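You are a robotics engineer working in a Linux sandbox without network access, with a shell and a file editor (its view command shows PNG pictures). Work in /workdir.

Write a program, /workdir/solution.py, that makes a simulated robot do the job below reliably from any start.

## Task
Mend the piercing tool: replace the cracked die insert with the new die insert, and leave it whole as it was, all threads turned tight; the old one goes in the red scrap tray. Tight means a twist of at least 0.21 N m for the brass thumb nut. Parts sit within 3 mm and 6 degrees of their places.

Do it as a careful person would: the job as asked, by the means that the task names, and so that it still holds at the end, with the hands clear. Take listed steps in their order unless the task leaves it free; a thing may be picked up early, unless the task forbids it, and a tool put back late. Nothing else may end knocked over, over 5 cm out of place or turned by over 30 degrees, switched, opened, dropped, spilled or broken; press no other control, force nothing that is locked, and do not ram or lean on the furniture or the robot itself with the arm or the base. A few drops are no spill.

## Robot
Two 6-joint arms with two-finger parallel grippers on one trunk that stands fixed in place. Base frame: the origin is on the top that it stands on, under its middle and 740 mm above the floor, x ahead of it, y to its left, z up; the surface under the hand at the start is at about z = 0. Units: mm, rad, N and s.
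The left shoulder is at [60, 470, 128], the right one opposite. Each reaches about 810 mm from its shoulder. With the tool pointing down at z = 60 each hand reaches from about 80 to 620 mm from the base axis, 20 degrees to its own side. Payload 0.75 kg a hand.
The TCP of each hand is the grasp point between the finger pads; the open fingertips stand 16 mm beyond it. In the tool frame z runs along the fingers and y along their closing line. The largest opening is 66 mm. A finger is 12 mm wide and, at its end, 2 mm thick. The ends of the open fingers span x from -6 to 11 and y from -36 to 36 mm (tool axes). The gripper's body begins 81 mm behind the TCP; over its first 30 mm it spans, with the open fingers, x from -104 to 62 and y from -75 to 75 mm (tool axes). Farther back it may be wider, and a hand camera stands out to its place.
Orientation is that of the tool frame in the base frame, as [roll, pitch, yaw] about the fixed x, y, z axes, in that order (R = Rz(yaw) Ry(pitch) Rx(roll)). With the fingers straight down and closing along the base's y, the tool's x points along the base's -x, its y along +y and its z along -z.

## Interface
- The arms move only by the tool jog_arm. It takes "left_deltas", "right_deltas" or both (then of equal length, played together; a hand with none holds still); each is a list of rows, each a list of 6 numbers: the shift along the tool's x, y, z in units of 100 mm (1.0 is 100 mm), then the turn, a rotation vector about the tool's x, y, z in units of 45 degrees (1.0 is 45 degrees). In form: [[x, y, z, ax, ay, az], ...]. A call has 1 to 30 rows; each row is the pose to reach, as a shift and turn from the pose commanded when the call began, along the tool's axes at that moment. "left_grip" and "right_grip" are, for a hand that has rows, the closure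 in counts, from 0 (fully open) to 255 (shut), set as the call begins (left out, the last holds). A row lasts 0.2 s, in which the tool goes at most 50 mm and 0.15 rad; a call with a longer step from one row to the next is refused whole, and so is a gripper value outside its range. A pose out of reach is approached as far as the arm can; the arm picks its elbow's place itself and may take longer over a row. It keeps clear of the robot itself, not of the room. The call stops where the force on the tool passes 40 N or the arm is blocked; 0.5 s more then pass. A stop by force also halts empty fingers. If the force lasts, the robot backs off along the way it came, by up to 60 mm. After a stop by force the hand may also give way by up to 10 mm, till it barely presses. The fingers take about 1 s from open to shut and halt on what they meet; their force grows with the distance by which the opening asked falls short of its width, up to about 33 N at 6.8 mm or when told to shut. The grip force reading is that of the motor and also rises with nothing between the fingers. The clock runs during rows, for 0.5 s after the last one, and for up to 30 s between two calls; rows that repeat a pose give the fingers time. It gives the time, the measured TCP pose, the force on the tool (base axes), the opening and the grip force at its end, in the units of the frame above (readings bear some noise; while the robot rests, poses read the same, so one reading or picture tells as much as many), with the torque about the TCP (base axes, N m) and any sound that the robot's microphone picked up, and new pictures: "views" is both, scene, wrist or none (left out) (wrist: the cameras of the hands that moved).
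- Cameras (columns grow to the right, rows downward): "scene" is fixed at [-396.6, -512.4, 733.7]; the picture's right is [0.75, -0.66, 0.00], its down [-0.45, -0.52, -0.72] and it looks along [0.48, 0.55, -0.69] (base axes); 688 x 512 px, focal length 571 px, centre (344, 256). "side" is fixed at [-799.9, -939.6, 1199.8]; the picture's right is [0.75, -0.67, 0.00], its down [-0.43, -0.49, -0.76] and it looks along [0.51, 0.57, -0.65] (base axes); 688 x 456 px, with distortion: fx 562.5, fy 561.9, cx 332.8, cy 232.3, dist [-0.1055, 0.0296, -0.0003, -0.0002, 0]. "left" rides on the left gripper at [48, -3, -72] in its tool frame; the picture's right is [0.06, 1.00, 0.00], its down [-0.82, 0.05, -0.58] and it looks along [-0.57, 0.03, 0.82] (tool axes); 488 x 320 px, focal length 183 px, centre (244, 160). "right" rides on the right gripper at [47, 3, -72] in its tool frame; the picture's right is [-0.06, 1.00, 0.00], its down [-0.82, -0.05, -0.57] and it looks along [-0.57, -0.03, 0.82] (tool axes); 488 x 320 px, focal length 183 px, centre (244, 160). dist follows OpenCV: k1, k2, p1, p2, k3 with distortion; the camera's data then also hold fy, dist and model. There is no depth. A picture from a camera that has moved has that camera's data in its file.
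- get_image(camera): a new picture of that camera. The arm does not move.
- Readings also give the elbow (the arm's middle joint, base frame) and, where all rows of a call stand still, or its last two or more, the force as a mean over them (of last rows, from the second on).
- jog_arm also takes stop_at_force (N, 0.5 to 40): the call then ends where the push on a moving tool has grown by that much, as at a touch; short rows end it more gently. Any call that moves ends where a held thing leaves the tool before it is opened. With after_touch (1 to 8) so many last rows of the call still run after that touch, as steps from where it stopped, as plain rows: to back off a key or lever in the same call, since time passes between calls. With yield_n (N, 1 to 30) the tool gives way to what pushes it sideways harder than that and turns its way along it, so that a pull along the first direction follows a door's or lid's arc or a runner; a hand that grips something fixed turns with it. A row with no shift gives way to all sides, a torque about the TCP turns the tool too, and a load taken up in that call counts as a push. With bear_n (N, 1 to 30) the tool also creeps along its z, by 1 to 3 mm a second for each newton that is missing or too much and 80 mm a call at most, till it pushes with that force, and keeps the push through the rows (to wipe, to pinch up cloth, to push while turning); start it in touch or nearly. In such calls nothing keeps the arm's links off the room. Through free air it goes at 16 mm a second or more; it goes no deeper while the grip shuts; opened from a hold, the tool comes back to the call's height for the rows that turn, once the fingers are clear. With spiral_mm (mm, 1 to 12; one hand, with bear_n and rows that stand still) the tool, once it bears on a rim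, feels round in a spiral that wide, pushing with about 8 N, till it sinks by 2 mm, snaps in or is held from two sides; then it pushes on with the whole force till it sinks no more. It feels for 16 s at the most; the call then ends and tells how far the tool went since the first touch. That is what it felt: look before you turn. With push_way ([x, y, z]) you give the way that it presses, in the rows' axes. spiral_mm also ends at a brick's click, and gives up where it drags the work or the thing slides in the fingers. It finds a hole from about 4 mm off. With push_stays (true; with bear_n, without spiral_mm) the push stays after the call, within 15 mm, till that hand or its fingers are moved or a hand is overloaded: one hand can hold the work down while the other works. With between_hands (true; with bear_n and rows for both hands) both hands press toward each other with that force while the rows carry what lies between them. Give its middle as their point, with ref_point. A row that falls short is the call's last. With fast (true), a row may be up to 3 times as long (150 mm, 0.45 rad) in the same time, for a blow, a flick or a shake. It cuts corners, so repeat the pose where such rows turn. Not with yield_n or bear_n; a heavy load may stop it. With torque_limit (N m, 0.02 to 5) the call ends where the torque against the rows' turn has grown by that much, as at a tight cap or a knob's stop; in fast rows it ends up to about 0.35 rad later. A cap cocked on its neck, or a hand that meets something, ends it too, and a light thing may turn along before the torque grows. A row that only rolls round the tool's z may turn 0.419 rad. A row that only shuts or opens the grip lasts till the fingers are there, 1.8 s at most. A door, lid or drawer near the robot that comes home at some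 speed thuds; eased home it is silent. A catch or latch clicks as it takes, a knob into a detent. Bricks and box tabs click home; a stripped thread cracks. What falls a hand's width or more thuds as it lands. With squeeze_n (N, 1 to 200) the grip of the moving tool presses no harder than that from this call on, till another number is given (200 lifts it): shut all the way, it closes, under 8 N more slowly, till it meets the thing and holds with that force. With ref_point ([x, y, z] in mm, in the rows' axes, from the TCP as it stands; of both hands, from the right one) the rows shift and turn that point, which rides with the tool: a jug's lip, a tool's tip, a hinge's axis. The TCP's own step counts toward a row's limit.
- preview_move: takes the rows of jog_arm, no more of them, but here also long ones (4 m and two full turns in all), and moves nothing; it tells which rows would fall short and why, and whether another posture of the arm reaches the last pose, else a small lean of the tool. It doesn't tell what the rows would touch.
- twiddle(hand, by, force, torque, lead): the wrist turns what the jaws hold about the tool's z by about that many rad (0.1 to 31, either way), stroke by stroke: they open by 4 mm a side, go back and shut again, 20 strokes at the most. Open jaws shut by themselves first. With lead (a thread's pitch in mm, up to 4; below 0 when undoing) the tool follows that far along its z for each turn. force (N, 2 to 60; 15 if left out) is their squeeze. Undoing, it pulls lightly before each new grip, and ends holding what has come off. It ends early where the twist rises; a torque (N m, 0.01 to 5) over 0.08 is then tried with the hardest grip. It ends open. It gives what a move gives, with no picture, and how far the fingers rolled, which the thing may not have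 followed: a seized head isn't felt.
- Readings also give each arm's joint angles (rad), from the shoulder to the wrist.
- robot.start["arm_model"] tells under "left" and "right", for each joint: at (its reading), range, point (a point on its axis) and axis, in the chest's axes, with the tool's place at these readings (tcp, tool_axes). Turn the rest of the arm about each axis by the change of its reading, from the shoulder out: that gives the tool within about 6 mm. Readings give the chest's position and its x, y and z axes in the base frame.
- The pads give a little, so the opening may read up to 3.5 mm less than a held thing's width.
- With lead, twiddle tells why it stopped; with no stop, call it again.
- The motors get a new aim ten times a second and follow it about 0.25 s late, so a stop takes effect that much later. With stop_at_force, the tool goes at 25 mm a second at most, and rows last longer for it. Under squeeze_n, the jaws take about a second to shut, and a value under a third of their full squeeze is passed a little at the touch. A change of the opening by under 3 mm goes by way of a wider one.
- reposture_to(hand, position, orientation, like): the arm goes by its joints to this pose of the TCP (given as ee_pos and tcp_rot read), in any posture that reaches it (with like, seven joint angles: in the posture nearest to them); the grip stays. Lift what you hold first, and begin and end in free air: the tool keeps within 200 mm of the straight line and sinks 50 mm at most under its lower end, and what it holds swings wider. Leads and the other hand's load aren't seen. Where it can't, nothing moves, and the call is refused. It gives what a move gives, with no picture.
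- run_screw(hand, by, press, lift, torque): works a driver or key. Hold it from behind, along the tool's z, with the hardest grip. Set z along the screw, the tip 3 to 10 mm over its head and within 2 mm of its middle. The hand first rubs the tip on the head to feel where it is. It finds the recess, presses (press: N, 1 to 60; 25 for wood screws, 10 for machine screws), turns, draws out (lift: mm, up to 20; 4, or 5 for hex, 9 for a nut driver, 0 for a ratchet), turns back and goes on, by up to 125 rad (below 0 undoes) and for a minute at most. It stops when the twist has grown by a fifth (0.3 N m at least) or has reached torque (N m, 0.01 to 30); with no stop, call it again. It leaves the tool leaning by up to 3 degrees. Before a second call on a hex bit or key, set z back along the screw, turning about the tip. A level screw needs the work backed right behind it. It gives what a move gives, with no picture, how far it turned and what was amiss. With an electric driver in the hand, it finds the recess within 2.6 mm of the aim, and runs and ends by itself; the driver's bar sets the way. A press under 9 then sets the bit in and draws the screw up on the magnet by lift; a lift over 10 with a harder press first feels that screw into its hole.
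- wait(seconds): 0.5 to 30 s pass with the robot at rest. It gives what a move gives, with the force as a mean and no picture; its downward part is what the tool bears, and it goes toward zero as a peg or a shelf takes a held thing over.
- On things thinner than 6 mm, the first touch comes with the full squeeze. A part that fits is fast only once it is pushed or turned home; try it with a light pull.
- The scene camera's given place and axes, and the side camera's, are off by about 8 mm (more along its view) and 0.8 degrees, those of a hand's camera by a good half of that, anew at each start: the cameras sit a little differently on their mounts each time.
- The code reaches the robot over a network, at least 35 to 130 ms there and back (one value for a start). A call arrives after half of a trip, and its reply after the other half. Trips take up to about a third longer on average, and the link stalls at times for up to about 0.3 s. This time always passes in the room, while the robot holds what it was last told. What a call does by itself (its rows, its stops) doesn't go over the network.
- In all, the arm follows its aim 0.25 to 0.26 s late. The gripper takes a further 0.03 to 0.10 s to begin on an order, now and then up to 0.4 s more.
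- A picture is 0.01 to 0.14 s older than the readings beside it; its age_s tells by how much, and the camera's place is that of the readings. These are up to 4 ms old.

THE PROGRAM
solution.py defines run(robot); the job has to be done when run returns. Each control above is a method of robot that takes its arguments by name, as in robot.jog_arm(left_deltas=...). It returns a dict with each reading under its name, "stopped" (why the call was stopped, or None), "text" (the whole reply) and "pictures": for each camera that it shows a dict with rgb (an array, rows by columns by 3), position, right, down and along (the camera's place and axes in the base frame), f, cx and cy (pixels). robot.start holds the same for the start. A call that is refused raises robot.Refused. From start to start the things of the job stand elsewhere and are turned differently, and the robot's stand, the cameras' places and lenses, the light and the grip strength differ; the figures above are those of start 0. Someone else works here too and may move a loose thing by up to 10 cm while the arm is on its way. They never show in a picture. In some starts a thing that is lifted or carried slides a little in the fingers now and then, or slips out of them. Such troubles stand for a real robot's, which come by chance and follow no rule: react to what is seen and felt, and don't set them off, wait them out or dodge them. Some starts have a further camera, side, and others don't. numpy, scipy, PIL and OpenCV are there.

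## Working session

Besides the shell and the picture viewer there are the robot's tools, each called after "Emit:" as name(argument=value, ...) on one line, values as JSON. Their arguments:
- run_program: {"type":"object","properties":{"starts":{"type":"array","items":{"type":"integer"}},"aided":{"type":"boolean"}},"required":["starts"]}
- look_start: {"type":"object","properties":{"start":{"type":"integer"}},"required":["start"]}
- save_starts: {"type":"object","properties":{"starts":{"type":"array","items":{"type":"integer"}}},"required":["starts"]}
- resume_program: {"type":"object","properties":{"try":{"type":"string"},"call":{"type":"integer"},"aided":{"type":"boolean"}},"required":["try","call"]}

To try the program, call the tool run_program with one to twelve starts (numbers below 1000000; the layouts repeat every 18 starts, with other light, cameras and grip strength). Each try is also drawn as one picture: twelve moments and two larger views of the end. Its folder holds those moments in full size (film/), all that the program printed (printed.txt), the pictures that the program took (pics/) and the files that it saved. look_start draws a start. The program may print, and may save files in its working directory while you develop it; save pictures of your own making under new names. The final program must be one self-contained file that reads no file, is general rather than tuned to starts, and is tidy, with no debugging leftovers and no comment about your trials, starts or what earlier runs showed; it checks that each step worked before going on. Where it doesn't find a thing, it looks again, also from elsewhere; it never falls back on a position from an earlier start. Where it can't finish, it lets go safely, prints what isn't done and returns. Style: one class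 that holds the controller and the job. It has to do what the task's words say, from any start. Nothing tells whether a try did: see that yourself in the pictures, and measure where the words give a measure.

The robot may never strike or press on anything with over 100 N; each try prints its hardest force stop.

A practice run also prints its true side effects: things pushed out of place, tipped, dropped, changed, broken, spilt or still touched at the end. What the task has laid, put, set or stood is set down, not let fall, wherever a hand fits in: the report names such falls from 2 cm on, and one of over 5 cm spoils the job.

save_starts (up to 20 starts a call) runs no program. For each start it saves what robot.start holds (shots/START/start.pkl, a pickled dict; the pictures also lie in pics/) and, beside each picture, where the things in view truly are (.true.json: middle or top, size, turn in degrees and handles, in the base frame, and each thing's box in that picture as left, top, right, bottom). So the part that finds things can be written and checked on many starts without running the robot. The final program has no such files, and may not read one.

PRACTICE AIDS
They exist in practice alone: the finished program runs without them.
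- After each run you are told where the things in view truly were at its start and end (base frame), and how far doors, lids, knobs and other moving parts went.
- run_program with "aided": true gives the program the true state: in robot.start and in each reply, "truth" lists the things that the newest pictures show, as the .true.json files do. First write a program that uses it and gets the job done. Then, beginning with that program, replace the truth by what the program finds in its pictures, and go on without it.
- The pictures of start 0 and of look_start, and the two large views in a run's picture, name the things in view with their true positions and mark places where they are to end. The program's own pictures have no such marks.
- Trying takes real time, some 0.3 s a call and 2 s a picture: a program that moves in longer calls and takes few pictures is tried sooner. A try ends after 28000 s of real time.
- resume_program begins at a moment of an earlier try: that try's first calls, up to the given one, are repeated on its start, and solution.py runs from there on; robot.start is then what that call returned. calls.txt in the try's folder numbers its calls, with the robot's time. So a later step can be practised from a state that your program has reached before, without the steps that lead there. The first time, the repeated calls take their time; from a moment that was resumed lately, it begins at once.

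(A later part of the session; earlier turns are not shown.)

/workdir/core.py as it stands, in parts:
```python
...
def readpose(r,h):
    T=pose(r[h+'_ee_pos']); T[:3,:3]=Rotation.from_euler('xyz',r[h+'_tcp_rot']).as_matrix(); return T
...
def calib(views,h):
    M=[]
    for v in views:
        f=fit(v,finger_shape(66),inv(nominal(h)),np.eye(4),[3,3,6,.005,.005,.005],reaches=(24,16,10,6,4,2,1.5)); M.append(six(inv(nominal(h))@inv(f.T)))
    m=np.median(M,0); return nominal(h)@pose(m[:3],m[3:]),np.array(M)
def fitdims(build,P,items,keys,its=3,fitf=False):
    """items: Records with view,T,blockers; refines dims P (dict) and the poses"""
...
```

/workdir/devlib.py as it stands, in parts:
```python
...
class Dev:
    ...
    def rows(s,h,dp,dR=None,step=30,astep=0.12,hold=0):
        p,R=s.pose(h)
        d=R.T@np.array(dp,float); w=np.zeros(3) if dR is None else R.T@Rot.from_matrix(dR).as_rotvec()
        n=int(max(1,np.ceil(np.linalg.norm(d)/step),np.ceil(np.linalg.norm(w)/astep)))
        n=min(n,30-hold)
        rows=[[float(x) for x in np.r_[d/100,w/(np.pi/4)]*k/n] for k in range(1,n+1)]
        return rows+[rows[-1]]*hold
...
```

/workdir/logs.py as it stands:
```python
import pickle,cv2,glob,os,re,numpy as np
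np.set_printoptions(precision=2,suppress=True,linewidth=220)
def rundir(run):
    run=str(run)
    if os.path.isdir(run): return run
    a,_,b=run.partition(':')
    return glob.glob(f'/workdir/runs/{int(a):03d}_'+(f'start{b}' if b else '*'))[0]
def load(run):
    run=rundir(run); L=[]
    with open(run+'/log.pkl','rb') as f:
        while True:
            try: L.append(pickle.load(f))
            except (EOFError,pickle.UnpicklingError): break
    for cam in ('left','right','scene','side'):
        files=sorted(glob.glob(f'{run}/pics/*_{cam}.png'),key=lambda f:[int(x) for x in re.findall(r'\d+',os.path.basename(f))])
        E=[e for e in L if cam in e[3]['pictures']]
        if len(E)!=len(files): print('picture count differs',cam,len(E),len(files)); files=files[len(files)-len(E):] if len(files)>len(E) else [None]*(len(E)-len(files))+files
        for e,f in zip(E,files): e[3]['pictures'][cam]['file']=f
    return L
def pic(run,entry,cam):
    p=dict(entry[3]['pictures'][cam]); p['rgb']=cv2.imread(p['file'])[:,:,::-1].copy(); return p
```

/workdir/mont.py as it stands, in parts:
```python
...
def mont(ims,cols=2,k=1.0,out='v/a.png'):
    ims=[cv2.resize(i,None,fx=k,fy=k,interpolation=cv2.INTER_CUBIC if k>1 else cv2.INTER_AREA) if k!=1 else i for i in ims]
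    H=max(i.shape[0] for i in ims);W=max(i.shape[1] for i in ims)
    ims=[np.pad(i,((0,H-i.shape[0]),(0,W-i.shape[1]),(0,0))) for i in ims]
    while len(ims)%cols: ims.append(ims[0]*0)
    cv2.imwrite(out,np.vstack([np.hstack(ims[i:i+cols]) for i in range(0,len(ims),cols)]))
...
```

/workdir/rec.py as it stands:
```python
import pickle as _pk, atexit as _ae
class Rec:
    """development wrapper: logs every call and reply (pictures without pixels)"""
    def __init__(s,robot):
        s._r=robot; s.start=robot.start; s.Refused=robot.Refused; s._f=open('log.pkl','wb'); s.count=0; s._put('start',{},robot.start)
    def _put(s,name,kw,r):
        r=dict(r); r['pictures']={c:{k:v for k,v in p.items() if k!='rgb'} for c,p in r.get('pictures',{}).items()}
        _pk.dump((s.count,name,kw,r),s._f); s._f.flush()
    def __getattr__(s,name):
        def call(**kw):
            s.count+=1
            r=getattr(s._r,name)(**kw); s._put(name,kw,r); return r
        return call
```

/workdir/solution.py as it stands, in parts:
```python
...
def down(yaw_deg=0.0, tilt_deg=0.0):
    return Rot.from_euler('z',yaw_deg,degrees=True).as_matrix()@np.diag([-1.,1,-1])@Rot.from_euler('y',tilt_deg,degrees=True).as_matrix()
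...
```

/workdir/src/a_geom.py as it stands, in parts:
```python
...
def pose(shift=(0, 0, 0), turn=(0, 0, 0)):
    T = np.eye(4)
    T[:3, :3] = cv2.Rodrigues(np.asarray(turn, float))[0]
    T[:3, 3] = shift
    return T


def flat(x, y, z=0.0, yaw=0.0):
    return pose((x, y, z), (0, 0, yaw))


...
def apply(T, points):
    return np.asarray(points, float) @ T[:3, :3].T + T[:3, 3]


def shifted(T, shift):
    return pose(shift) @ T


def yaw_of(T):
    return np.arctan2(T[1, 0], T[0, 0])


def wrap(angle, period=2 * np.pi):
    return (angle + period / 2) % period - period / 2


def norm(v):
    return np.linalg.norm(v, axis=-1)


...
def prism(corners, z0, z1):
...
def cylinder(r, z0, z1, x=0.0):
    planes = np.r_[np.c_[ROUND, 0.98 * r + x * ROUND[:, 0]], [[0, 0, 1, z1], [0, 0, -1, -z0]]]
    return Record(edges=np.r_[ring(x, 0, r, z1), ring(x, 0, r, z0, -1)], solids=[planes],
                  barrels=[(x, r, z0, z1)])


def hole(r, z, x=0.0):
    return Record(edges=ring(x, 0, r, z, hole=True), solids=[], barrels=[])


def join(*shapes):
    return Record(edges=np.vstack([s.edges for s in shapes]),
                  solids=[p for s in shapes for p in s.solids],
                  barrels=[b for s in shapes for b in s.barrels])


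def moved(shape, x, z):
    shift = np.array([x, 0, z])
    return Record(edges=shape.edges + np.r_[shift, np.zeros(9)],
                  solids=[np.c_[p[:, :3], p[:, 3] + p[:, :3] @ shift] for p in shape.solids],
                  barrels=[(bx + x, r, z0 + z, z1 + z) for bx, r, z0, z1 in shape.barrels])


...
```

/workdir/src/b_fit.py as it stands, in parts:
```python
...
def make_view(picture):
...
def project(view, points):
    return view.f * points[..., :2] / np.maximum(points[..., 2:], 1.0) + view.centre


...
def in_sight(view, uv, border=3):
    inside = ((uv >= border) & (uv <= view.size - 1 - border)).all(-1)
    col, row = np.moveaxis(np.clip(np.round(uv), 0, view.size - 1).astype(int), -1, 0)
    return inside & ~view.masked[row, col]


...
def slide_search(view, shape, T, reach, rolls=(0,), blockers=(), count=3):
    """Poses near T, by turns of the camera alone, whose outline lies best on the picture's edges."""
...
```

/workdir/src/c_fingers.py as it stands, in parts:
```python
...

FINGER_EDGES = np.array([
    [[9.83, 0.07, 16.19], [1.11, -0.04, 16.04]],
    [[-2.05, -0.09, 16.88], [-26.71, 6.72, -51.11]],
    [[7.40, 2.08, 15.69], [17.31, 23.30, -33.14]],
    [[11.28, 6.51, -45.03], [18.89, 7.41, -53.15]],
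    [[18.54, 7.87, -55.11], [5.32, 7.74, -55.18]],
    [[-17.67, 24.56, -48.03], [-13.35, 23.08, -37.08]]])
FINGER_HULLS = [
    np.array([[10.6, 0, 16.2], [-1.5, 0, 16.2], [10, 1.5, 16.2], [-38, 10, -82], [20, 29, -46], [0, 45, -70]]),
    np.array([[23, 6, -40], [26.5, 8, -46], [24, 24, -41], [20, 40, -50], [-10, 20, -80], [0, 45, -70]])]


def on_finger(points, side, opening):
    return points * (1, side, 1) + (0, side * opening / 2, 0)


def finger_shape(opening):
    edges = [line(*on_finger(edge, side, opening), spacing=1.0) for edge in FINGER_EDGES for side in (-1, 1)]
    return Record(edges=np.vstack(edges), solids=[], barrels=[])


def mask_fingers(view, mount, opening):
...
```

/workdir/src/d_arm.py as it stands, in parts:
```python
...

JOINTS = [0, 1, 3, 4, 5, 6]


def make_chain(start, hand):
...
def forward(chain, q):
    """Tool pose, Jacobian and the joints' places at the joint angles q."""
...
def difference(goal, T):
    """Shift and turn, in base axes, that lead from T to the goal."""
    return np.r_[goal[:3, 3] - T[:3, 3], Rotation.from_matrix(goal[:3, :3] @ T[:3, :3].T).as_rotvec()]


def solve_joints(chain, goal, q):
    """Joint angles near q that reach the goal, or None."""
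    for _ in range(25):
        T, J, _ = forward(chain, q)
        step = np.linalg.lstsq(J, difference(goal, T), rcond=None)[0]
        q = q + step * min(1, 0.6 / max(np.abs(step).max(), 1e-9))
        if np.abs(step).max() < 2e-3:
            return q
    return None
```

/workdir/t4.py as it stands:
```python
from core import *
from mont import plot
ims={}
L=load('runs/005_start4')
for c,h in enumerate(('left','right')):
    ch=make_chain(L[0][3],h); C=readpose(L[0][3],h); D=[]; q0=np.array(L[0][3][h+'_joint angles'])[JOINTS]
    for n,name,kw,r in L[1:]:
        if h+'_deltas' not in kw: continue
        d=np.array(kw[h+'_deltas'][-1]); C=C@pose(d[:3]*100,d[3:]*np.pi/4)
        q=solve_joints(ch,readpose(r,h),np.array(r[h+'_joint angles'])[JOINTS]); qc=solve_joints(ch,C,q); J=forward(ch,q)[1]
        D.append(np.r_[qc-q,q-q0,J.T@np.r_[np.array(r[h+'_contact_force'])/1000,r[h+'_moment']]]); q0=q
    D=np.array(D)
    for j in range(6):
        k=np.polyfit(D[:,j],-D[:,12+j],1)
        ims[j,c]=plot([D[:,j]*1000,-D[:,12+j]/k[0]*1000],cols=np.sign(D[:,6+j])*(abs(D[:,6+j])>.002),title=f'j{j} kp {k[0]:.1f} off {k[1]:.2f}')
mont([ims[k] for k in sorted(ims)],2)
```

View /workdir/v/a.png

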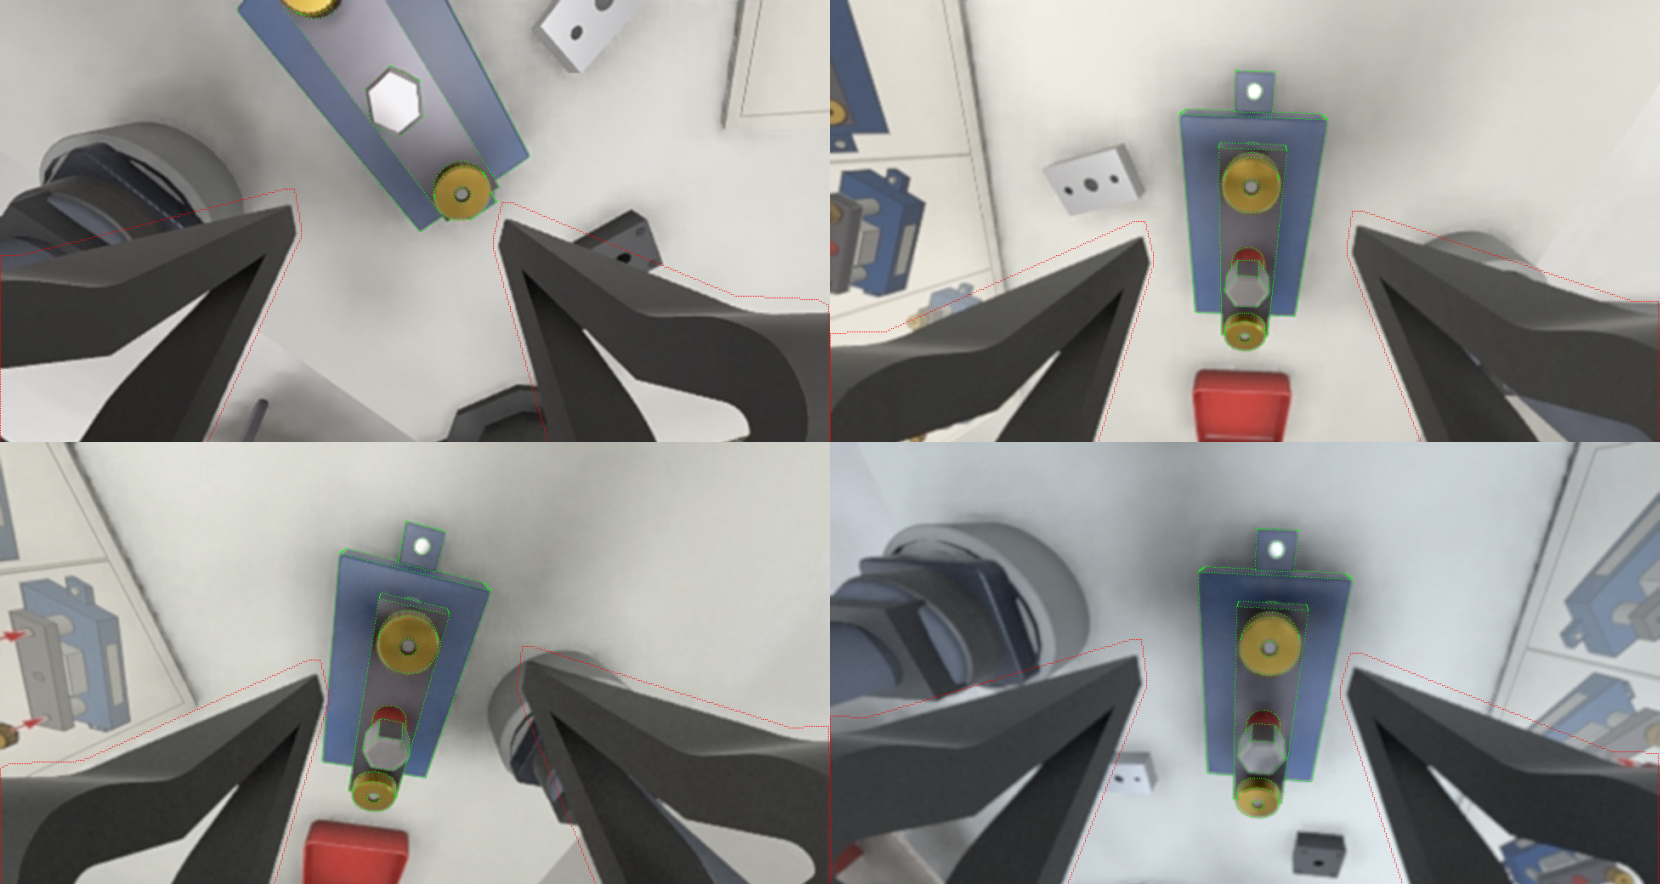

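```bash
cd /workdir; python3 - <<'E'
from core import *
L=load('runs/005_start4')
for h in('left','right'):
    C=readpose(L[0][3],h); k=0
    for n,name,kw,r in L[1:]:
        if h+'_deltas' not in kw: continue
        d=np.array(kw[h+'_deltas'][-1]); C=C@pose(d[:3]*100,d[3:]*np.pi/4); k+=1
        ex=[l for l in r['text'].split('\n') if not l.startswith(('left','right','chest','t:','truth'))]
        if k<29 and (k%3==0 or ex): print(h[0],n,difference(C,readpose(r,h))*[1,1,1,57,57,57],r[h+'_joint angles'][-1],ex)
E
```

```text
l 5 [ 6.03  0.12 -1.61  0.89 -0.4   0.03] 0.173 []
l 8 [2.31 1.72 0.16 0.86 0.13 0.14] 0.112 []
l 11 [ 1.81  1.82 -0.04  0.97  0.02  0.08] 0.11 []
l 14 [-1.32 -3.52  4.25 -0.23 -0.61 -0.06] 0.892 []
l 17 [-50.1  -67.68  -8.73  -0.64  -0.62  76.38] 1.239 []
l 20 [   8.58 -174.48   -9.45    8.52    2.07   41.01] 3.06 []
l 23 [  44.14 -178.77   12.84   -5.47    7.42 -146.84] -1.082 []
l 26 [  37.89 -266.96   16.51   -6.      9.07 -146.67] -1.45 []
l 29 [  61.99 -183.47   24.6    -6.1     9.57 -146.31] -0.162 []
r 143 [ 4.55 -0.02  0.15 -0.67 -0.23 -0.04] 0.175 []
r 146 [ 2.4  -2.36 -0.22 -0.64 -0.04 -0.26] 0.115 []
r 149 [ 1.2  -2.36 -0.52 -0.65  0.07 -0.26] 0.115 []
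r 152 [ 0.78  1.67  5.11  0.32 -0.44  0.06] 0.908 []
r 155 [ 0.27 -0.2  -4.28 -0.34  0.38 -0.66] -0.225 []
r 158 [ 0.45  0.35 -0.44 -0.    0.55 -0.41] 0.229 []
r 161 [-0.92 -0.94  7.85  1.25  0.45 -0.44] 0.545 []
r 164 [ 1.33 -0.84 -0.71  0.15  0.71  0.09] -1.159 []
r 167 [-1.52  2.34 -0.17  0.03  0.7   0.04] -0.164 []
```

```bash
cd /workdir; python3 - <<'E'
s=open('t4.py').read()
s=s.replace("for c,h in enumerate(('left','right')):\n","for c,run in enumerate(('runs/005_start4','runs/005_start10')):\n    h='right'; L=load(run)\n")
s=s.replace("        q=solve_joints(ch,readpose","        if norm(difference(C,readpose(r,h))[:3])>30: C=readpose(r,h); print('reset',n)\n        q=solve_joints(ch,readpose")
s=s.replace("mont([ims[k] for k in sorted(ims)],2)","mont([ims[k] for k in sorted(ims)],2,out='v/p1.png')")
open('t4.py','w').write(s)
E
python3 t4.py && echo ok
```

```text
ok
```

View /workdir/v/p1.png

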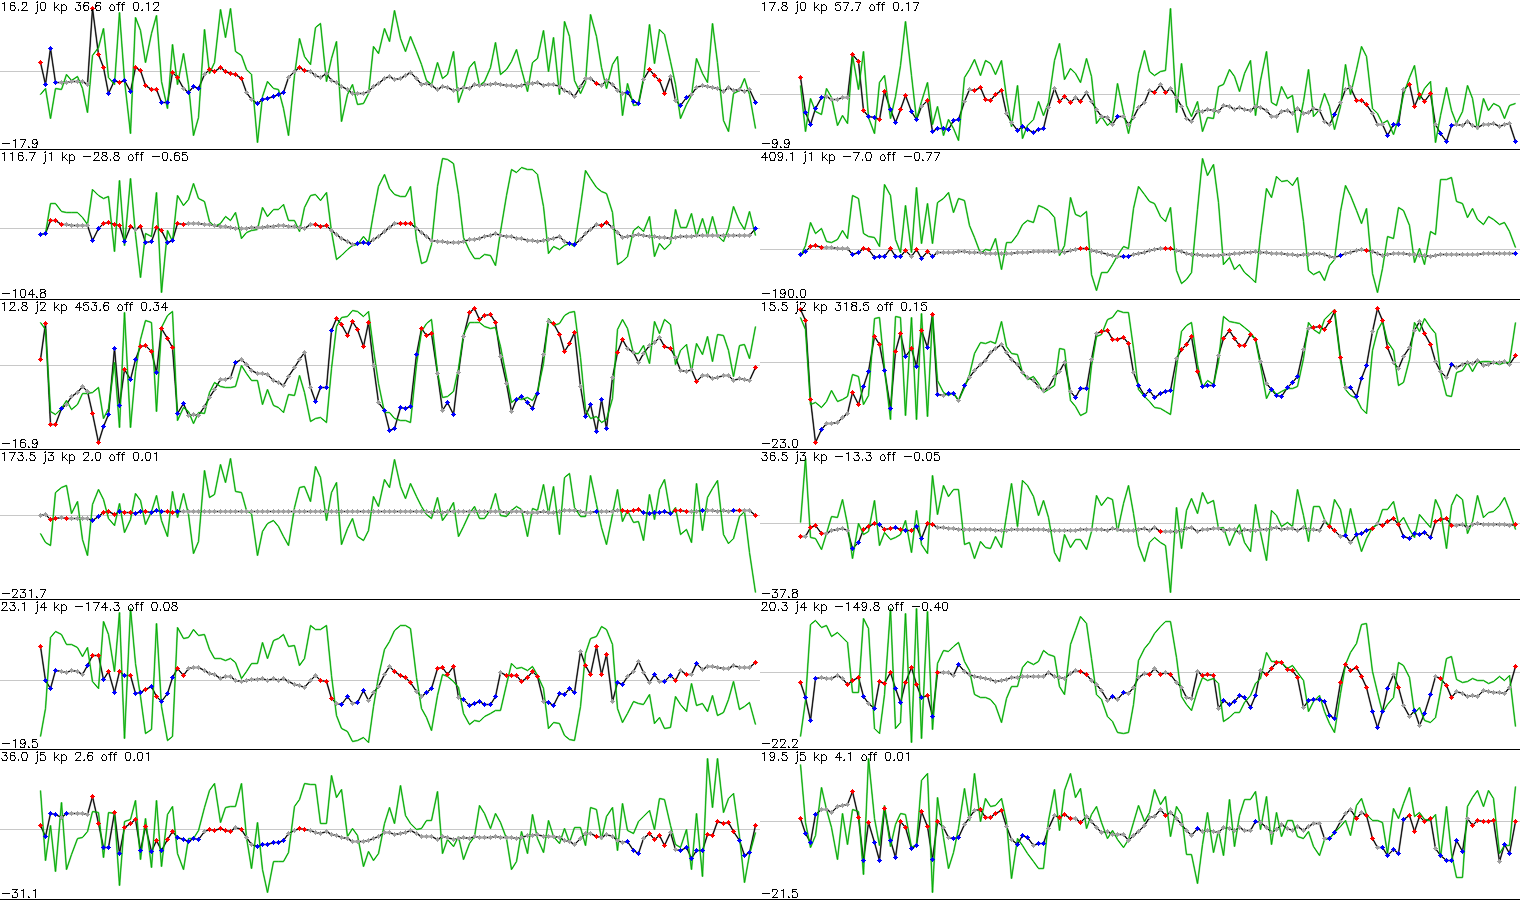

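```bash
cd /workdir
cat > t5.py <<'E'
from core import *
from scipy.optimize import least_squares
O=pickle.load(open('hand_obs.pkl','rb')); W=np.array([1,1,1,150,150,150]); k=np.array([1,1,1,57.3,57.3,57.3])
sk=lambda p:np.array([[0,-p[2],p[1]],[p[2],0,-p[0]],[-p[1],p[0],0]])
for run in ('runs/005_start10','runs/005_start4','runs/005_start17'):
    L=load(run)
    for h in('left','right'):
        ch=make_chain(L[0][3],h); rows=[];b=[]
        for r_,h_,n,Tr,Tt,q,F,M,sc in O:
            if (r_,h_)!=(run,h): continue
            q=np.array(q)[JOINTS]; T,J,pts=forward(ch,q); R=T[:3,:3]
            rows.append(np.c_[J*.05,np.eye(6)[:,:3]*20,np.eye(6)[:,3:]*.05,np.kron(np.eye(2),R)*[.7,.3,.3,.003,.003,.003]]); b.append(difference(Tt,Tr))
        A=np.array(rows)*W[:,None]/.3; b=np.array(b)*W/.3; out=''
        for name,cols in (('J',np.r_[0:6,12:18]),('J+shift',np.r_[0:9,12:18]),('const',np.r_[6:18])):
            a=A[:,:,cols].reshape(-1,len(cols)); x=np.linalg.solve(a.T@a+np.eye(len(cols)),a.T@b.ravel()); res=(b.ravel()-a@x).reshape(-1,6)*.3/W*k
            out+=f' | {name} {res[:,:3].std():.2f} {res[:,3:].std():.2f}'
            if name=='J': out+=f' {x[:6]*.05*57.3} {x[6:9]*[.7,.3,.3]}'
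        print(run[-2:],h[0],out)
    h='right'; C=readpose(L[0][3],h); Q=[];DC=[];ch=make_chain(L[0][3],h); prev=L[0][3]
    for n,name,kw,r in L[1:]:
        if h+'_deltas' in kw:
            d=np.array(kw[h+'_deltas'][-1]); q0=solve_joints(ch,readpose(prev,h),np.array(prev[h+'_joint angles'])[JOINTS]); q1=solve_joints(ch,readpose(r,h),np.array(r[h+'_joint angles'])[JOINTS])
            DC.append(solve_joints(ch,readpose(prev,h)@pose(d[:3]*100,d[3:]*np.pi/4),q1)-q0); Q.append(q1-q0)
        prev=r
    DC=np.array(DC);Q=np.array(Q); ws=[]
    for j in range(6):
        best=[]
        for w in np.arange(0,.025,.0005):
            s=0;e=[]
            for dc,dq in zip(DC[27:,j],Q[27:,j]):
                e.append(dq-(s+dc-np.clip(s+dc,-w,w))); s=np.clip(s+dc-dq,-w*1.2,w*1.2)
            best.append((np.std(e[10:])*1000,w*1000))
        ws.append(min(best)[::-1])
    print('dead band',np.array(ws).T.tolist()[0],np.array(ws).T[1])
E
python3 t5.py
```

```text
10 l  | J 0.46 0.13 [ 0.72  0.55 -0.45 -2.2   0.18  5.9 ] [ 0.77 -0.11 -0.5 ] | J+shift 0.38 0.14 | const 0.69 0.29
10 r  | J 0.36 0.16 [ 0.53  0.21 -0.23 -1.3  -0.07 -3.58] [ 0.66 -0.09 -0.07] | J+shift 0.32 0.16 | const 0.35 0.19
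dead band [4.0, 17.5, 6.500000000000001, 4.500000000000001, 6.0, 5.5] [1.79 1.62 2.8  1.7  2.54 2.34]
t4 l  | J 0.36 0.09 [ 1.08  0.47 -0.64 -2.62 -0.14 -2.02] [ 0.93  0.15 -0.01] | J+shift 0.32 0.09 | const 0.47 0.16
t4 r  | J 0.28 0.11 [-0.08 -0.09  0.18  0.18 -0.3   1.21] [ 1.03  0.09 -0.16] | J+shift 0.25 0.10 | const 0.26 0.11
dead band [0.0, 16.0, 8.5, 3.5, 5.0, 5.5] [2.06 2.4  2.65 2.12 2.41 2.44]
17 l  | J 0.67 0.14 [-1.83 -0.7   0.63  4.1   1.69 -3.63] [1.4  0.01 0.93] | J+shift 0.47 0.12 | const 0.77 0.33
17 r  | J 0.81 0.19 [ 0.18  0.27 -0.72 -0.76  0.73 -0.37] [ 1.55 -0.15  0.38] | J+shift 0.80 0.19 | const 0.84 0.20
dead band [4.0, 16.0, 8.0, 5.5, 5.0, 6.0] [1.91 1.95 2.04 1.94 1.91 2.69]
```

```bash
cd /workdir; python3 - <<'E'
s=open('src/c_fingers.py').read()
a=s.index("FINGER_EDGES"); b=s.index("def on_finger")
s=s[:a]+'''FINGER_EDGES = np.array([
    [[10.88, 0.07, 16.19], [2.16, -0.04, 16.04]],
    [[-1.00, -0.09, 16.88], [-25.66, 6.72, -51.11]],
    [[8.45, 2.08, 15.69], [18.36, 23.30, -33.14]],
    [[12.33, 6.51, -45.03], [19.94, 7.41, -53.15]],
    [[19.59, 7.87, -55.11], [6.37, 7.74, -55.18]],
    [[-16.62, 24.56, -48.03], [-12.30, 23.08, -37.08]]])
FINGER_HULLS = [
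    np.array([[10.5, 0.5, 16], [0, 0.5, 16], [9, 2, 16], [-36, 10.5, -82], [21, 29, -46], [0, 45, -70]]),
    np.array([[23, 6, -40], [26.5, 8, -46], [24, 24, -41], [20, 40, -50], [-10, 20, -80], [0, 45, -70]])]


'''+s[b:]
open('src/c_fingers.py','w').write(s)
E
cat > t6.py <<'E'
from core import *
O=pickle.load(open('hand_obs.pkl','rb'))
def holder(P):
    p=Record(**P); return join(box(p.L,p.W,0,p.H),hole(p.r,p.H))
def insert(P):
    p=Record(**P); return join(box(p.L,p.W,0,p.H),hole(p.r,18),hole(p.r1,18,p.x1),hole(p.r2,18,-p.x2))
PH=dict(L=50,W=50,H=16,r=5.5); PI=dict(L=56,W=36.3,H=18.3,r=5.3,r1=3.3,r2=3.3,x1=18,x2=18)
IH=[];II=[]
for run in ('runs/005_start10','runs/005_start4','runs/005_start17'):
    L=load(run); tr={t['name']:flat(*t['centre'][:2],0,t['yaw']*DEG) for t in L[0][3]['truth'] if 'centre' in t}; tool=tr['stripper plate']
    for h in('left','right'):
        Os=[o for o in O if o[:2]==(run,h)][:15]; views=[make_view(pic(run,L[o[2]],h)) for o in Os]; M,_=calib(views[:3],h)
        for o,v in zip(Os,views):
            mask_fingers(v,M,66); cam=o[4]@pose((-1.05,0,0))@M
            for at,sh,lst in((tool@flat(200,70),holder(PH),IH),(tr['new die insert'],insert(PI),II)):
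                T=inv(cam)@at; uv=project(v,apply(T,sh.edges[:,:3]))
                if in_sight(v,uv).mean()<.9 or norm(T[:3,3])>340: continue
                f=max((fit(v,sh,T,T,[15,15,1,.01,.01,.1],begin=b) for b in slide_search(v,sh,T,15)),key=lambda f:f.score)
                if f.score>.6:
                    lst.append(Record(view=v,T=f.T,blockers=()))
                    if len(lst)%4==0: print(run[-2:],'H' if lst is IH else 'I',f.change*[1,1,1,57,57,57],round(f.score,2))
print(len(IH),len(II))
fitdims(holder,PH,IH,['W','H','r'],5); fitdims(insert,PI,II,list(PI)[1:],5)
E
python3 t6.py
```

```text
10 I [ 0.32  0.01 -0.87 -0.03 -0.1  -0.1 ] 0.99
10 I [ 0.58 -0.54  0.18 -0.3  -0.14 -0.43] 0.98
10 I [-0.38 -1.16 -0.05 -0.2  -0.11 -0.75] 0.98
10 H [ 2.2   1.35  0.89  0.12 -0.06 -0.01] 0.68
t4 H [ 1.    0.15  2.73  0.05 -0.43  0.02] 0.77
t4 I [ 0.62  1.14  0.2   0.35 -0.1   0.58] 0.91
17 I [ 0.02  0.39  0.31  0.09 -0.42 -0.07] 0.81
11 21
W=49.85(0.07) H=19.37(0.09) r=5.99(0.03) f 182.9 res 0.062 scores [0.97 0.98 0.99 1.  ]
W=36.03(0.05) H=17.90(0.05) r=4.79(0.03) r1=2.83(0.04) r2=2.80(0.04) x1=17.98(0.06) x2=17.96(0.06) f 182.9 res 0.073 scores [0.86 0.9  0.99 1.  ]
```

```bash
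cd /workdir
cat > src/e_parts.py <<'E'
# ---------------------------------------------------------------- the things (origin under the middle)

STUDS = (-55.0, 55.0)
DOWELS = (-18.0, 18.0)
HEXAGON = 12.65 * np.c_[np.cos(np.arange(0.5, 6) * np.pi / 3), np.sin(np.arange(0.5, 6) * np.pi / 3)]
BASE = join(box(160, 89.7, 0, 23.5),
            *[box(22.4, 24.4, 0, 6, x) for x in (-91.2, 91.2)], *[hole(4.2, 9.5, x) for x in (-92.2, 92.2)],
            *[cylinder(11, 23.5, 47, x) for x in STUDS], *[cylinder(3.8, 47, 72, x) for x in STUDS])
INSERT = join(box(56, 36, 0, 18), hole(4.8, 18), *[hole(2.8, 18, x) for x in DOWELS])
PLATE = join(box(140, 36, 0, 12), hole(5, 12), *[hole(4.5, 12, x) for x in STUDS])
NUT = join(cylinder(9, 0, 5.7), cylinder(14.6, 5.7, 15.1), hole(4.2, 16))
PUNCH = join(cylinder(4.5, 0, 15), cylinder(10.3, 15, 31.4), prism(HEXAGON, 31.4, 47.4))
HOLDER = join(box(50, 50, 0, 19.6), hole(6, 19.6))


E
cat > src/g_control.py <<'E'
# ---------------------------------------------------------------- controller and job

FINGERS_DOWN = pose(turn=(np.pi, 0, 0))
FINGERTIP = 16.0
DEAD_BAND = np.array([4.0, 16.5, 8.0, 4.5, 5.3, 5.5]) / 1000
POSE_SPREAD = np.r_[[0.025, 0.012, 0.012, 0.05, 0.025, 0.08], [0.4] * 3, [0.004] * 3, [3.0] * 3]
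DRIFT_SPREAD = np.r_[[0.5] * 3, [0.003] * 3]
MOUNT_SPREAD = [3, 3, 6, 0.005, 0.005, 0.005]


def hand_at(x, y, z, yaw, lean=0.0):
    """Fingers down, the tool's x (the camera's side) toward the yaw; a lean tips the camera's view down."""
    return flat(x, y, z, yaw) @ FINGERS_DOWN @ pose(turn=(0, lean, 0))


class Mender:
    def __init__(self, robot):
        self.robot = robot
        self.arms = [self.make_arm(name) for name in ("left", "right")]
        self.note(robot.start)
        for arm in self.arms:
            arm.nominal = arm.mount = inv(arm.read) @ make_view(robot.start["pictures"][arm.name]).T
        self.tool = None
        self.parts = []

    def make_arm(self, name):
        chain = make_chain(self.robot.start, name)
        spread = np.r_[POSE_SPREAD, DRIFT_SPREAD]
        return Record(name=name, chain=chain, shoulder=chain.points[1], read=chain.tcp, slack=np.zeros(6),
                      errors=np.zeros(len(spread)), doubt=np.diag(spread ** 2), mounts=[], load=None)

    # ------------------------------------------------------------ readings

    def note(self, reply):
        for arm in self.arms:
            read = pose(reply[arm.name + "_ee_pos"])
            read[:3, :3] = Rotation.from_euler("xyz", reply[arm.name + "_tcp_rot"]).as_matrix()
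            travel = norm(difference(read, arm.read) * (1, 1, 1, 60, 60, 60))
            keep = np.r_[np.ones(len(POSE_SPREAD)), np.full(6, np.exp(-travel / 80))]
            arm.errors = arm.errors * keep
            arm.doubt = arm.doubt * np.outer(keep, keep) + np.diag(
                (1 - keep ** 2) * np.r_[POSE_SPREAD, DRIFT_SPREAD] ** 2)
            angles = np.array(reply[arm.name + "_joint angles"])[JOINTS]
            exact = solve_joints(arm.chain, read, angles)
            arm.read, arm.q = read, angles if exact is None else exact
            arm.opening = reply[arm.name + "_opening"]
            arm.force = np.array(reply[arm.name + "_contact_force"])
        return reply

    def error_map(self, arm, q):
        """How joint offsets, the camera's mount, the stand and drift put the hand off its reading."""
        T, J, _ = forward(arm.chain, q)
        return np.c_[J, np.kron(np.eye(2), T[:3, :3]), np.eye(6)[:, :3], np.eye(6)]

    def tcp(self, arm):
        """Where the hand truly is."""
        return nudged(arm.read, self.error_map(arm, arm.q) @ arm.errors)

    # ------------------------------------------------------------ moving

    def wrist_turn(self, arm, T):
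        home = arm.shoulder - T[:3, 3]
        return wrap(yaw_of(T) - np.arctan2(home[1], home[0]))

    def straight(self, arm, start, goal, step):
        """Poses along a line, turning the way that keeps the wrist within its range."""
        turn = wrap(yaw_of(goal) - yaw_of(start))
        turn += 2 * np.pi * round((self.wrist_turn(arm, goal) - self.wrist_turn(arm, start) - turn) / (2 * np.pi))
        lean = six(inv(start) @ flat(0, 0, 0, -turn) @ goal)[3:]
        shift = goal[:3, 3] - start[:3, 3]
        n = int(np.ceil(max(norm(shift) / step, np.hypot(turn, norm(lean)) / 0.105, 1)))
        return [nudged(start @ pose(turn=lean * k / n), np.r_[shift, 0, 0, turn] * k / n) for k in range(1, n + 1)]

    def follow(self, arm, path, opening=None, ease=0.5, **options):
        """Lead the true hand along the poses, feeding each joint's dead band forward."""
        reply = None
        for first in range(0, len(path), 27):
            commanded = forward(arm.chain, arm.q + arm.slack)[0]
            q, slack, aims = arm.q, arm.slack, []
            for goal in path[first:first + 27]:
                ahead = solve_joints(arm.chain, nudged(goal, -self.error_map(arm, q) @ arm.errors), q)
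                if ahead is None:
                    raise RuntimeError("a pose is out of the %s arm's reach" % arm.name)
                way = np.sign(ahead - q)
                urge = np.clip(np.abs(ahead - q) / 0.0006, 0, 1)
                slack = slack + urge * (way * np.clip(way * slack, DEAD_BAND, 1.4 * DEAD_BAND) - slack)
                q = ahead
                aims.append(q + slack)
            if first + 27 >= len(path):
                aims += [aims[-1], aims[-1], q + (1 - ease) * slack]
            rows = [six(inv(commanded) @ forward(arm.chain, aim)[0]) / ROW_UNITS for aim in aims]
            reply = self.jog(arm, rows, opening, **options)
            if reply["stopped"]:
                break
            arm.slack = aims[-1] - arm.q
            if norm(rows[-1]) > 0.6:
                arm.slack = np.clip(arm.slack, -DEAD_BAND, DEAD_BAND)
        return reply

    def jog(self, arm, rows, opening=None, **options):
        options[arm.name + "_deltas"] = np.asarray(rows, float).tolist()
        if opening is not None:
            options[arm.name + "_grip"] = int(np.clip(round(255 * (1 - opening / 66)), 0, 255))
        reply = self.note(self.robot.jog_arm(**options))
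        if reply["stopped"]:
            arm.slack = np.zeros(6)
        return reply

    def move(self, arm, *goals, step=28.0, **options):
        path = [self.tcp(arm)]
        for goal in goals:
            path += self.straight(arm, path[-1], goal, step)
        return self.follow(arm, path[1:], **options)

    def settle(self, arm, goal, within=0.4, tries=3):
        for _ in range(tries):
            miss = difference(goal, self.tcp(arm))
            if norm(miss * (1, 1, 0.4, 25, 25, 25)) < within:
                return
            self.move(arm, goal)

    def grip(self, arm, opening, **options):
        return self.jog(arm, np.zeros((2, 6)), opening, **options)

    # ------------------------------------------------------------ seeing with the hands

    def calibrate(self, arm, view):
        """Find from the open fingers how the camera sits on the hand."""
        found = fit(view, finger_shape(arm.opening), inv(arm.nominal), np.eye(4), MOUNT_SPREAD,
                    reaches=(24, 16, 10, 6, 4, 2, 1.5))
        if found.score > 0.75:
            arm.mounts.append(six(inv(found.T @ arm.nominal)))
            change = np.median(arm.mounts, 0)
            arm.mount = arm.nominal @ pose(change[:3], change[3:])

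    def assembly(self):
        return join(BASE, *[moved(part.shape, *part.seat) for part in self.parts
                            if part.seated and part.shape is not PUNCH])

    def look(self, arm):
        """Take a picture with a hand's camera; where it shows the tool, it tells the hand's true pose."""
        view = make_view(self.robot.get_image(camera=arm.name)["pictures"][arm.name])
        if len(arm.mounts) < 5 and arm.opening > 60:
            self.calibrate(arm, view)
        mask_fingers(view, arm.mount, arm.opening)
        hand = self.tcp(arm)
        view.T, view.located = hand @ arm.mount, False
        H = self.error_map(arm, arm.q)
        spread = 2.5 * np.sqrt(np.diag(H @ arm.doubt @ H.T)) + 2 * DRIFT_SPREAD
        shape, T, pivot = self.assembly(), inv(view.T) @ self.tool, inv(view.T) @ pose(hand[:3, 3])
        blockers = self.blockers(view, [part for part in self.parts if not part.seated or part.shape is PUNCH])
        found = fit(view, shape, T, pivot, spread, blockers)
        if found.score < 0.7:
            for begin in slide_search(view, shape, T, 40, (-0.07, 0, 0.07), blockers):
                other = fit(view, shape, T, pivot, spread, blockers, begin, (8, 6, 4, 3, 2, 1.5))
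                found = max(found, other, key=lambda one: one.score)
        view.found = found
        if found.score > 0.6 and found.support > 60:
            view.T, view.located = self.tool @ inv(found.T), True
            noise = np.linalg.inv(0.3 * found.info + np.diag(0.01 / spread ** 2)) + np.diag(DRIFT_SPREAD ** 2) / 10
            gain = arm.doubt @ H.T @ np.linalg.inv(H @ arm.doubt @ H.T + noise)
            view.miss = difference(view.T @ inv(arm.mount), hand)
            arm.errors = arm.errors + gain @ view.miss
            arm.doubt = arm.doubt - gain @ H @ arm.doubt
        return view

    def place_of(self, part):
        for arm in self.arms:
            if arm.load is part:
                return self.tcp(arm) @ part.in_hand
        return part.T

    def blockers(self, view, parts):
        return [(part.shape, inv(view.T) @ self.place_of(part)) for part in parts if part.T is not None]

E
python3 - <<'E'
s=open('src/d_arm.py').read()
s=s.replace('def solve_joints','''def nudged(T, change):
    """The pose T after a shift and a turn about its origin, both in base axes."""
    out = pose(turn=change[3:]) @ T
    out[:3, 3] = T[:3, 3] + change[:3]
    return out


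def solve_joints''').replace("JOINTS = [0, 1, 3, 4, 5, 6]\n","JOINTS = [0, 1, 3, 4, 5, 6]\nROW_UNITS = np.r_[[100.0] * 3, [np.pi / 4] * 3]\n")
open('src/d_arm.py','w').write(s)
E
cat > devx.py <<'E'
np.set_printoptions(precision=1, suppress=True, linewidth=220)
K6=np.array([1,1,1,57.3,57.3,57.3])
_log=open('dev.txt','w')
def say(*a): print(*a,file=_log,flush=True)
class X(Mender):
    def __init__(s,robot):
        s.truth=robot.start.get('truth',[]); super().__init__(robot)
    def note(s,r):
        super().note(r)
        if r.get('truth'): s.truth=r['truth']
        ex=[l for l in r['text'].split('\n') if not l.startswith(('left_','right_','chest','t:','truth','left joints','right joints','stops so'))]
        if ex: say('   #',s.robot.count,ex)
        return r
    def state(s,arm,tag):
        T=inv(s.tool)@s.tcp(arm); say(s.robot.count,tag,arm.name[0],T[:3,3],'z-axis',T[:2,2]*57.3,'yaw %.1f'%(yaw_of(T)/DEG),'F',arm.force,'open',arm.opening,'slack',arm.slack*1000)
    def move(s,arm,*g,**k):
        r=super().move(arm,*g,**k); say('  ',s.robot.count,'move',(inv(s.tool)@g[-1])[:3,3],'miss',difference(s.tcp(arm),g[-1])*K6,'F',arm.force); return r
    def look(s,arm):
        v=super().look(arm); say('  ',s.robot.count,'look %.2f %d'%(v.found.score,v.found.support),v.miss*K6 if v.located else None)
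        _pk.dump((s.robot.count,arm.name,v.T,v.located,arm.mount,arm.opening,s.tool,s.tcp(arm)),s.vf); s.vf.flush(); return v
    vf=open('views.pkl','wb')
    def tell(s,*names):
        for t in s.robot.last.get('truth',[]):
            if 'centre' in t and any(n in t['name'] for n in names): say('     truth',t['name'],apply(inv(s.tool),t['centre']),t['yaw'],t['tilt'])
    def setup(s):
        t=[t for t in s.truth if t['name']=='stripper plate'][0]; s.tool=flat(*t['centre'][:2],0,t['yaw']*DEG)
        P=lambda sh,x,z:Record(shape=sh,seat=(x,z),seated=True,T=s.tool@flat(x,0,z))
        s.punch,s.plate,s.old=P(PUNCH,0,44),P(PLATE,0,47),P(INSERT,0,25); s.nuts=[P(NUT,x,59) for x in STUDS]
        s.parts=[s.punch,s.plate,s.old]+s.nuts
    def at(s,x,y,z,yaw,lean=0): return s.tool@hand_at(x,y,z,yaw*DEG,lean*DEG)
    def save(s,name): _pk.dump({k:v for k,v in s.__dict__.items() if k!='robot'},open(f'/workdir/ck_{name}.pkl','wb')); say('CHECKPOINT',name,s.robot.count)
    def restore(s,name):
        s.__dict__.update(_pk.load(open(f'/workdir/ck_{name}.pkl','rb')))
        s.punch.shape,s.plate.shape,s.old.shape=PUNCH,PLATE,INSERT
        for n in s.nuts: n.shape=NUT
E
sed -i 's/r=getattr(s._r,name)(\*\*kw); s._put(name,kw,r); return r/r=getattr(s._r,name)(**kw); s._put(name,kw,r); s.last=r; return r/' rec.py
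cat > mk.sh <<'E'
cd /workdir; cat src/*.py rec.py devx.py $1 > solution.py; python3 -m py_compile solution.py
E
cat > exp3.py <<'E'
def run(robot):
    s=X(Rec(robot)); s.setup(); L,R=s.arms
    for a in s.arms: s.calibrate(a,make_view(robot.start['pictures'][a.name]))
    s.move(L,shifted(s.tcp(L),(-50,30,40)),s.at(-230,0,260,180))
    s.move(R,shifted(s.tcp(R),(-50,-20,30)),s.at(60,0,170,0)); s.look(R)
    s.move(R,s.at(0,0,135,0)); s.look(R)
    s.move(R,s.at(0,0,115,0),opening=45); s.look(R)
    g=s.at(0,0,94,0); s.move(R,g,step=8); s.settle(R,g); s.look(R)
    s.grip(R,0); s.state(R,'gripped'); s.look(R); s.tell('punch')
    s.punch.seated=False; R.load=s.punch; s.punch.in_hand=inv(s.tcp(R))@s.punch.T
    s.move(R,s.at(0,0,115,0),step=4); s.look(R); s.tell('punch')
    s.move(R,s.at(0,0,140,0),step=10); s.look(R); s.tell('punch')
    g=s.at(200,70,75,0); s.move(R,s.at(200,70,140,0),g); s.settle(R,g); s.look(R); s.tell('punch')
    s.move(R,s.at(200,70,53,0),step=3); s.state(R,'in holder'); s.look(R); s.tell('punch')
    s.grip(R,45); R.load=None; s.punch.T=s.tool@flat(200,70,5)
    s.move(R,s.at(200,70,120,0),step=12); s.look(R); s.tell('punch')
    s.move(R,s.at(55,0,120,0),opening=50); s.look(R)
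    g=s.at(55,0,78,0); s.move(R,g,step=8); s.settle(R,g); s.look(R); s.settle(R,g); s.state(R,'at nut'); s.save('nut')
    for k in range(3):
        r=s.note(s.robot.twiddle(hand='right',by=-31,lead=-1.25,force=25)); s.state(R,'twiddled t=%.0f'%r['t']); s.look(R); s.tell('nut')
        if R.opening<32: break
E
bash mk.sh exp3.py
```

```text
(no output)
```

Emit:
run_program(starts=[17], aided=true)

```text
start 17: the program ran to its end; ended at 253 s after 44 calls; force stops 0; side effects: none; picture: runs/006_start17/film.png
truly, at the start (base frame, mm): new die insert middle [50.0, -152.0, 9.0], turned -175.0 degrees; stripper plate middle [180.0, -50.0, 53.0], turned -90.0 degrees; piercing punch middle [180.0, -50.0, 68.0], turned -90.0 degrees; brass thumb nut middle [180.0, 5.0, 67.0], turned -90.0 degrees; brass thumb nut middle [180.0, -105.0, 67.0], turned -90.0 degrees; cracked die insert middle [180.0, -50.0, 34.0], turned -90.0 degrees; scrap tray top [180.0, 210.0, 4.0], turned -90.0 degrees; leaflet middle [454.0, -92.0, 133.0], turned -80.0 degrees; red scrap tray middle [180.0, 210.0, 15.0], turned -90.0 degrees
truly, at the end (base frame, mm): new die insert middle [50.0, -152.0, 9.0], turned -175.0 degrees; stripper plate middle [180.0, -50.0, 53.0], turned -90.0 degrees; piercing punch middle [249.0, -248.0, 30.0], turned -87.0 degrees; brass thumb nut middle [180.0, 5.0, 67.0], turned -90.0 degrees; brass thumb nut middle [180.0, -105.0, 71.0], turned -68.0 degrees; cracked die insert middle [180.0, -50.0, 34.0], turned -90.0 degrees; scrap tray top [180.0, 210.0, 4.0], turned -90.0 degrees; red scrap tray middle [180.0, 210.0, 15.0], turned -90.0 degrees; leaflet middle [454.0, -92.0, 133.0], turned -80.0 degrees
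```

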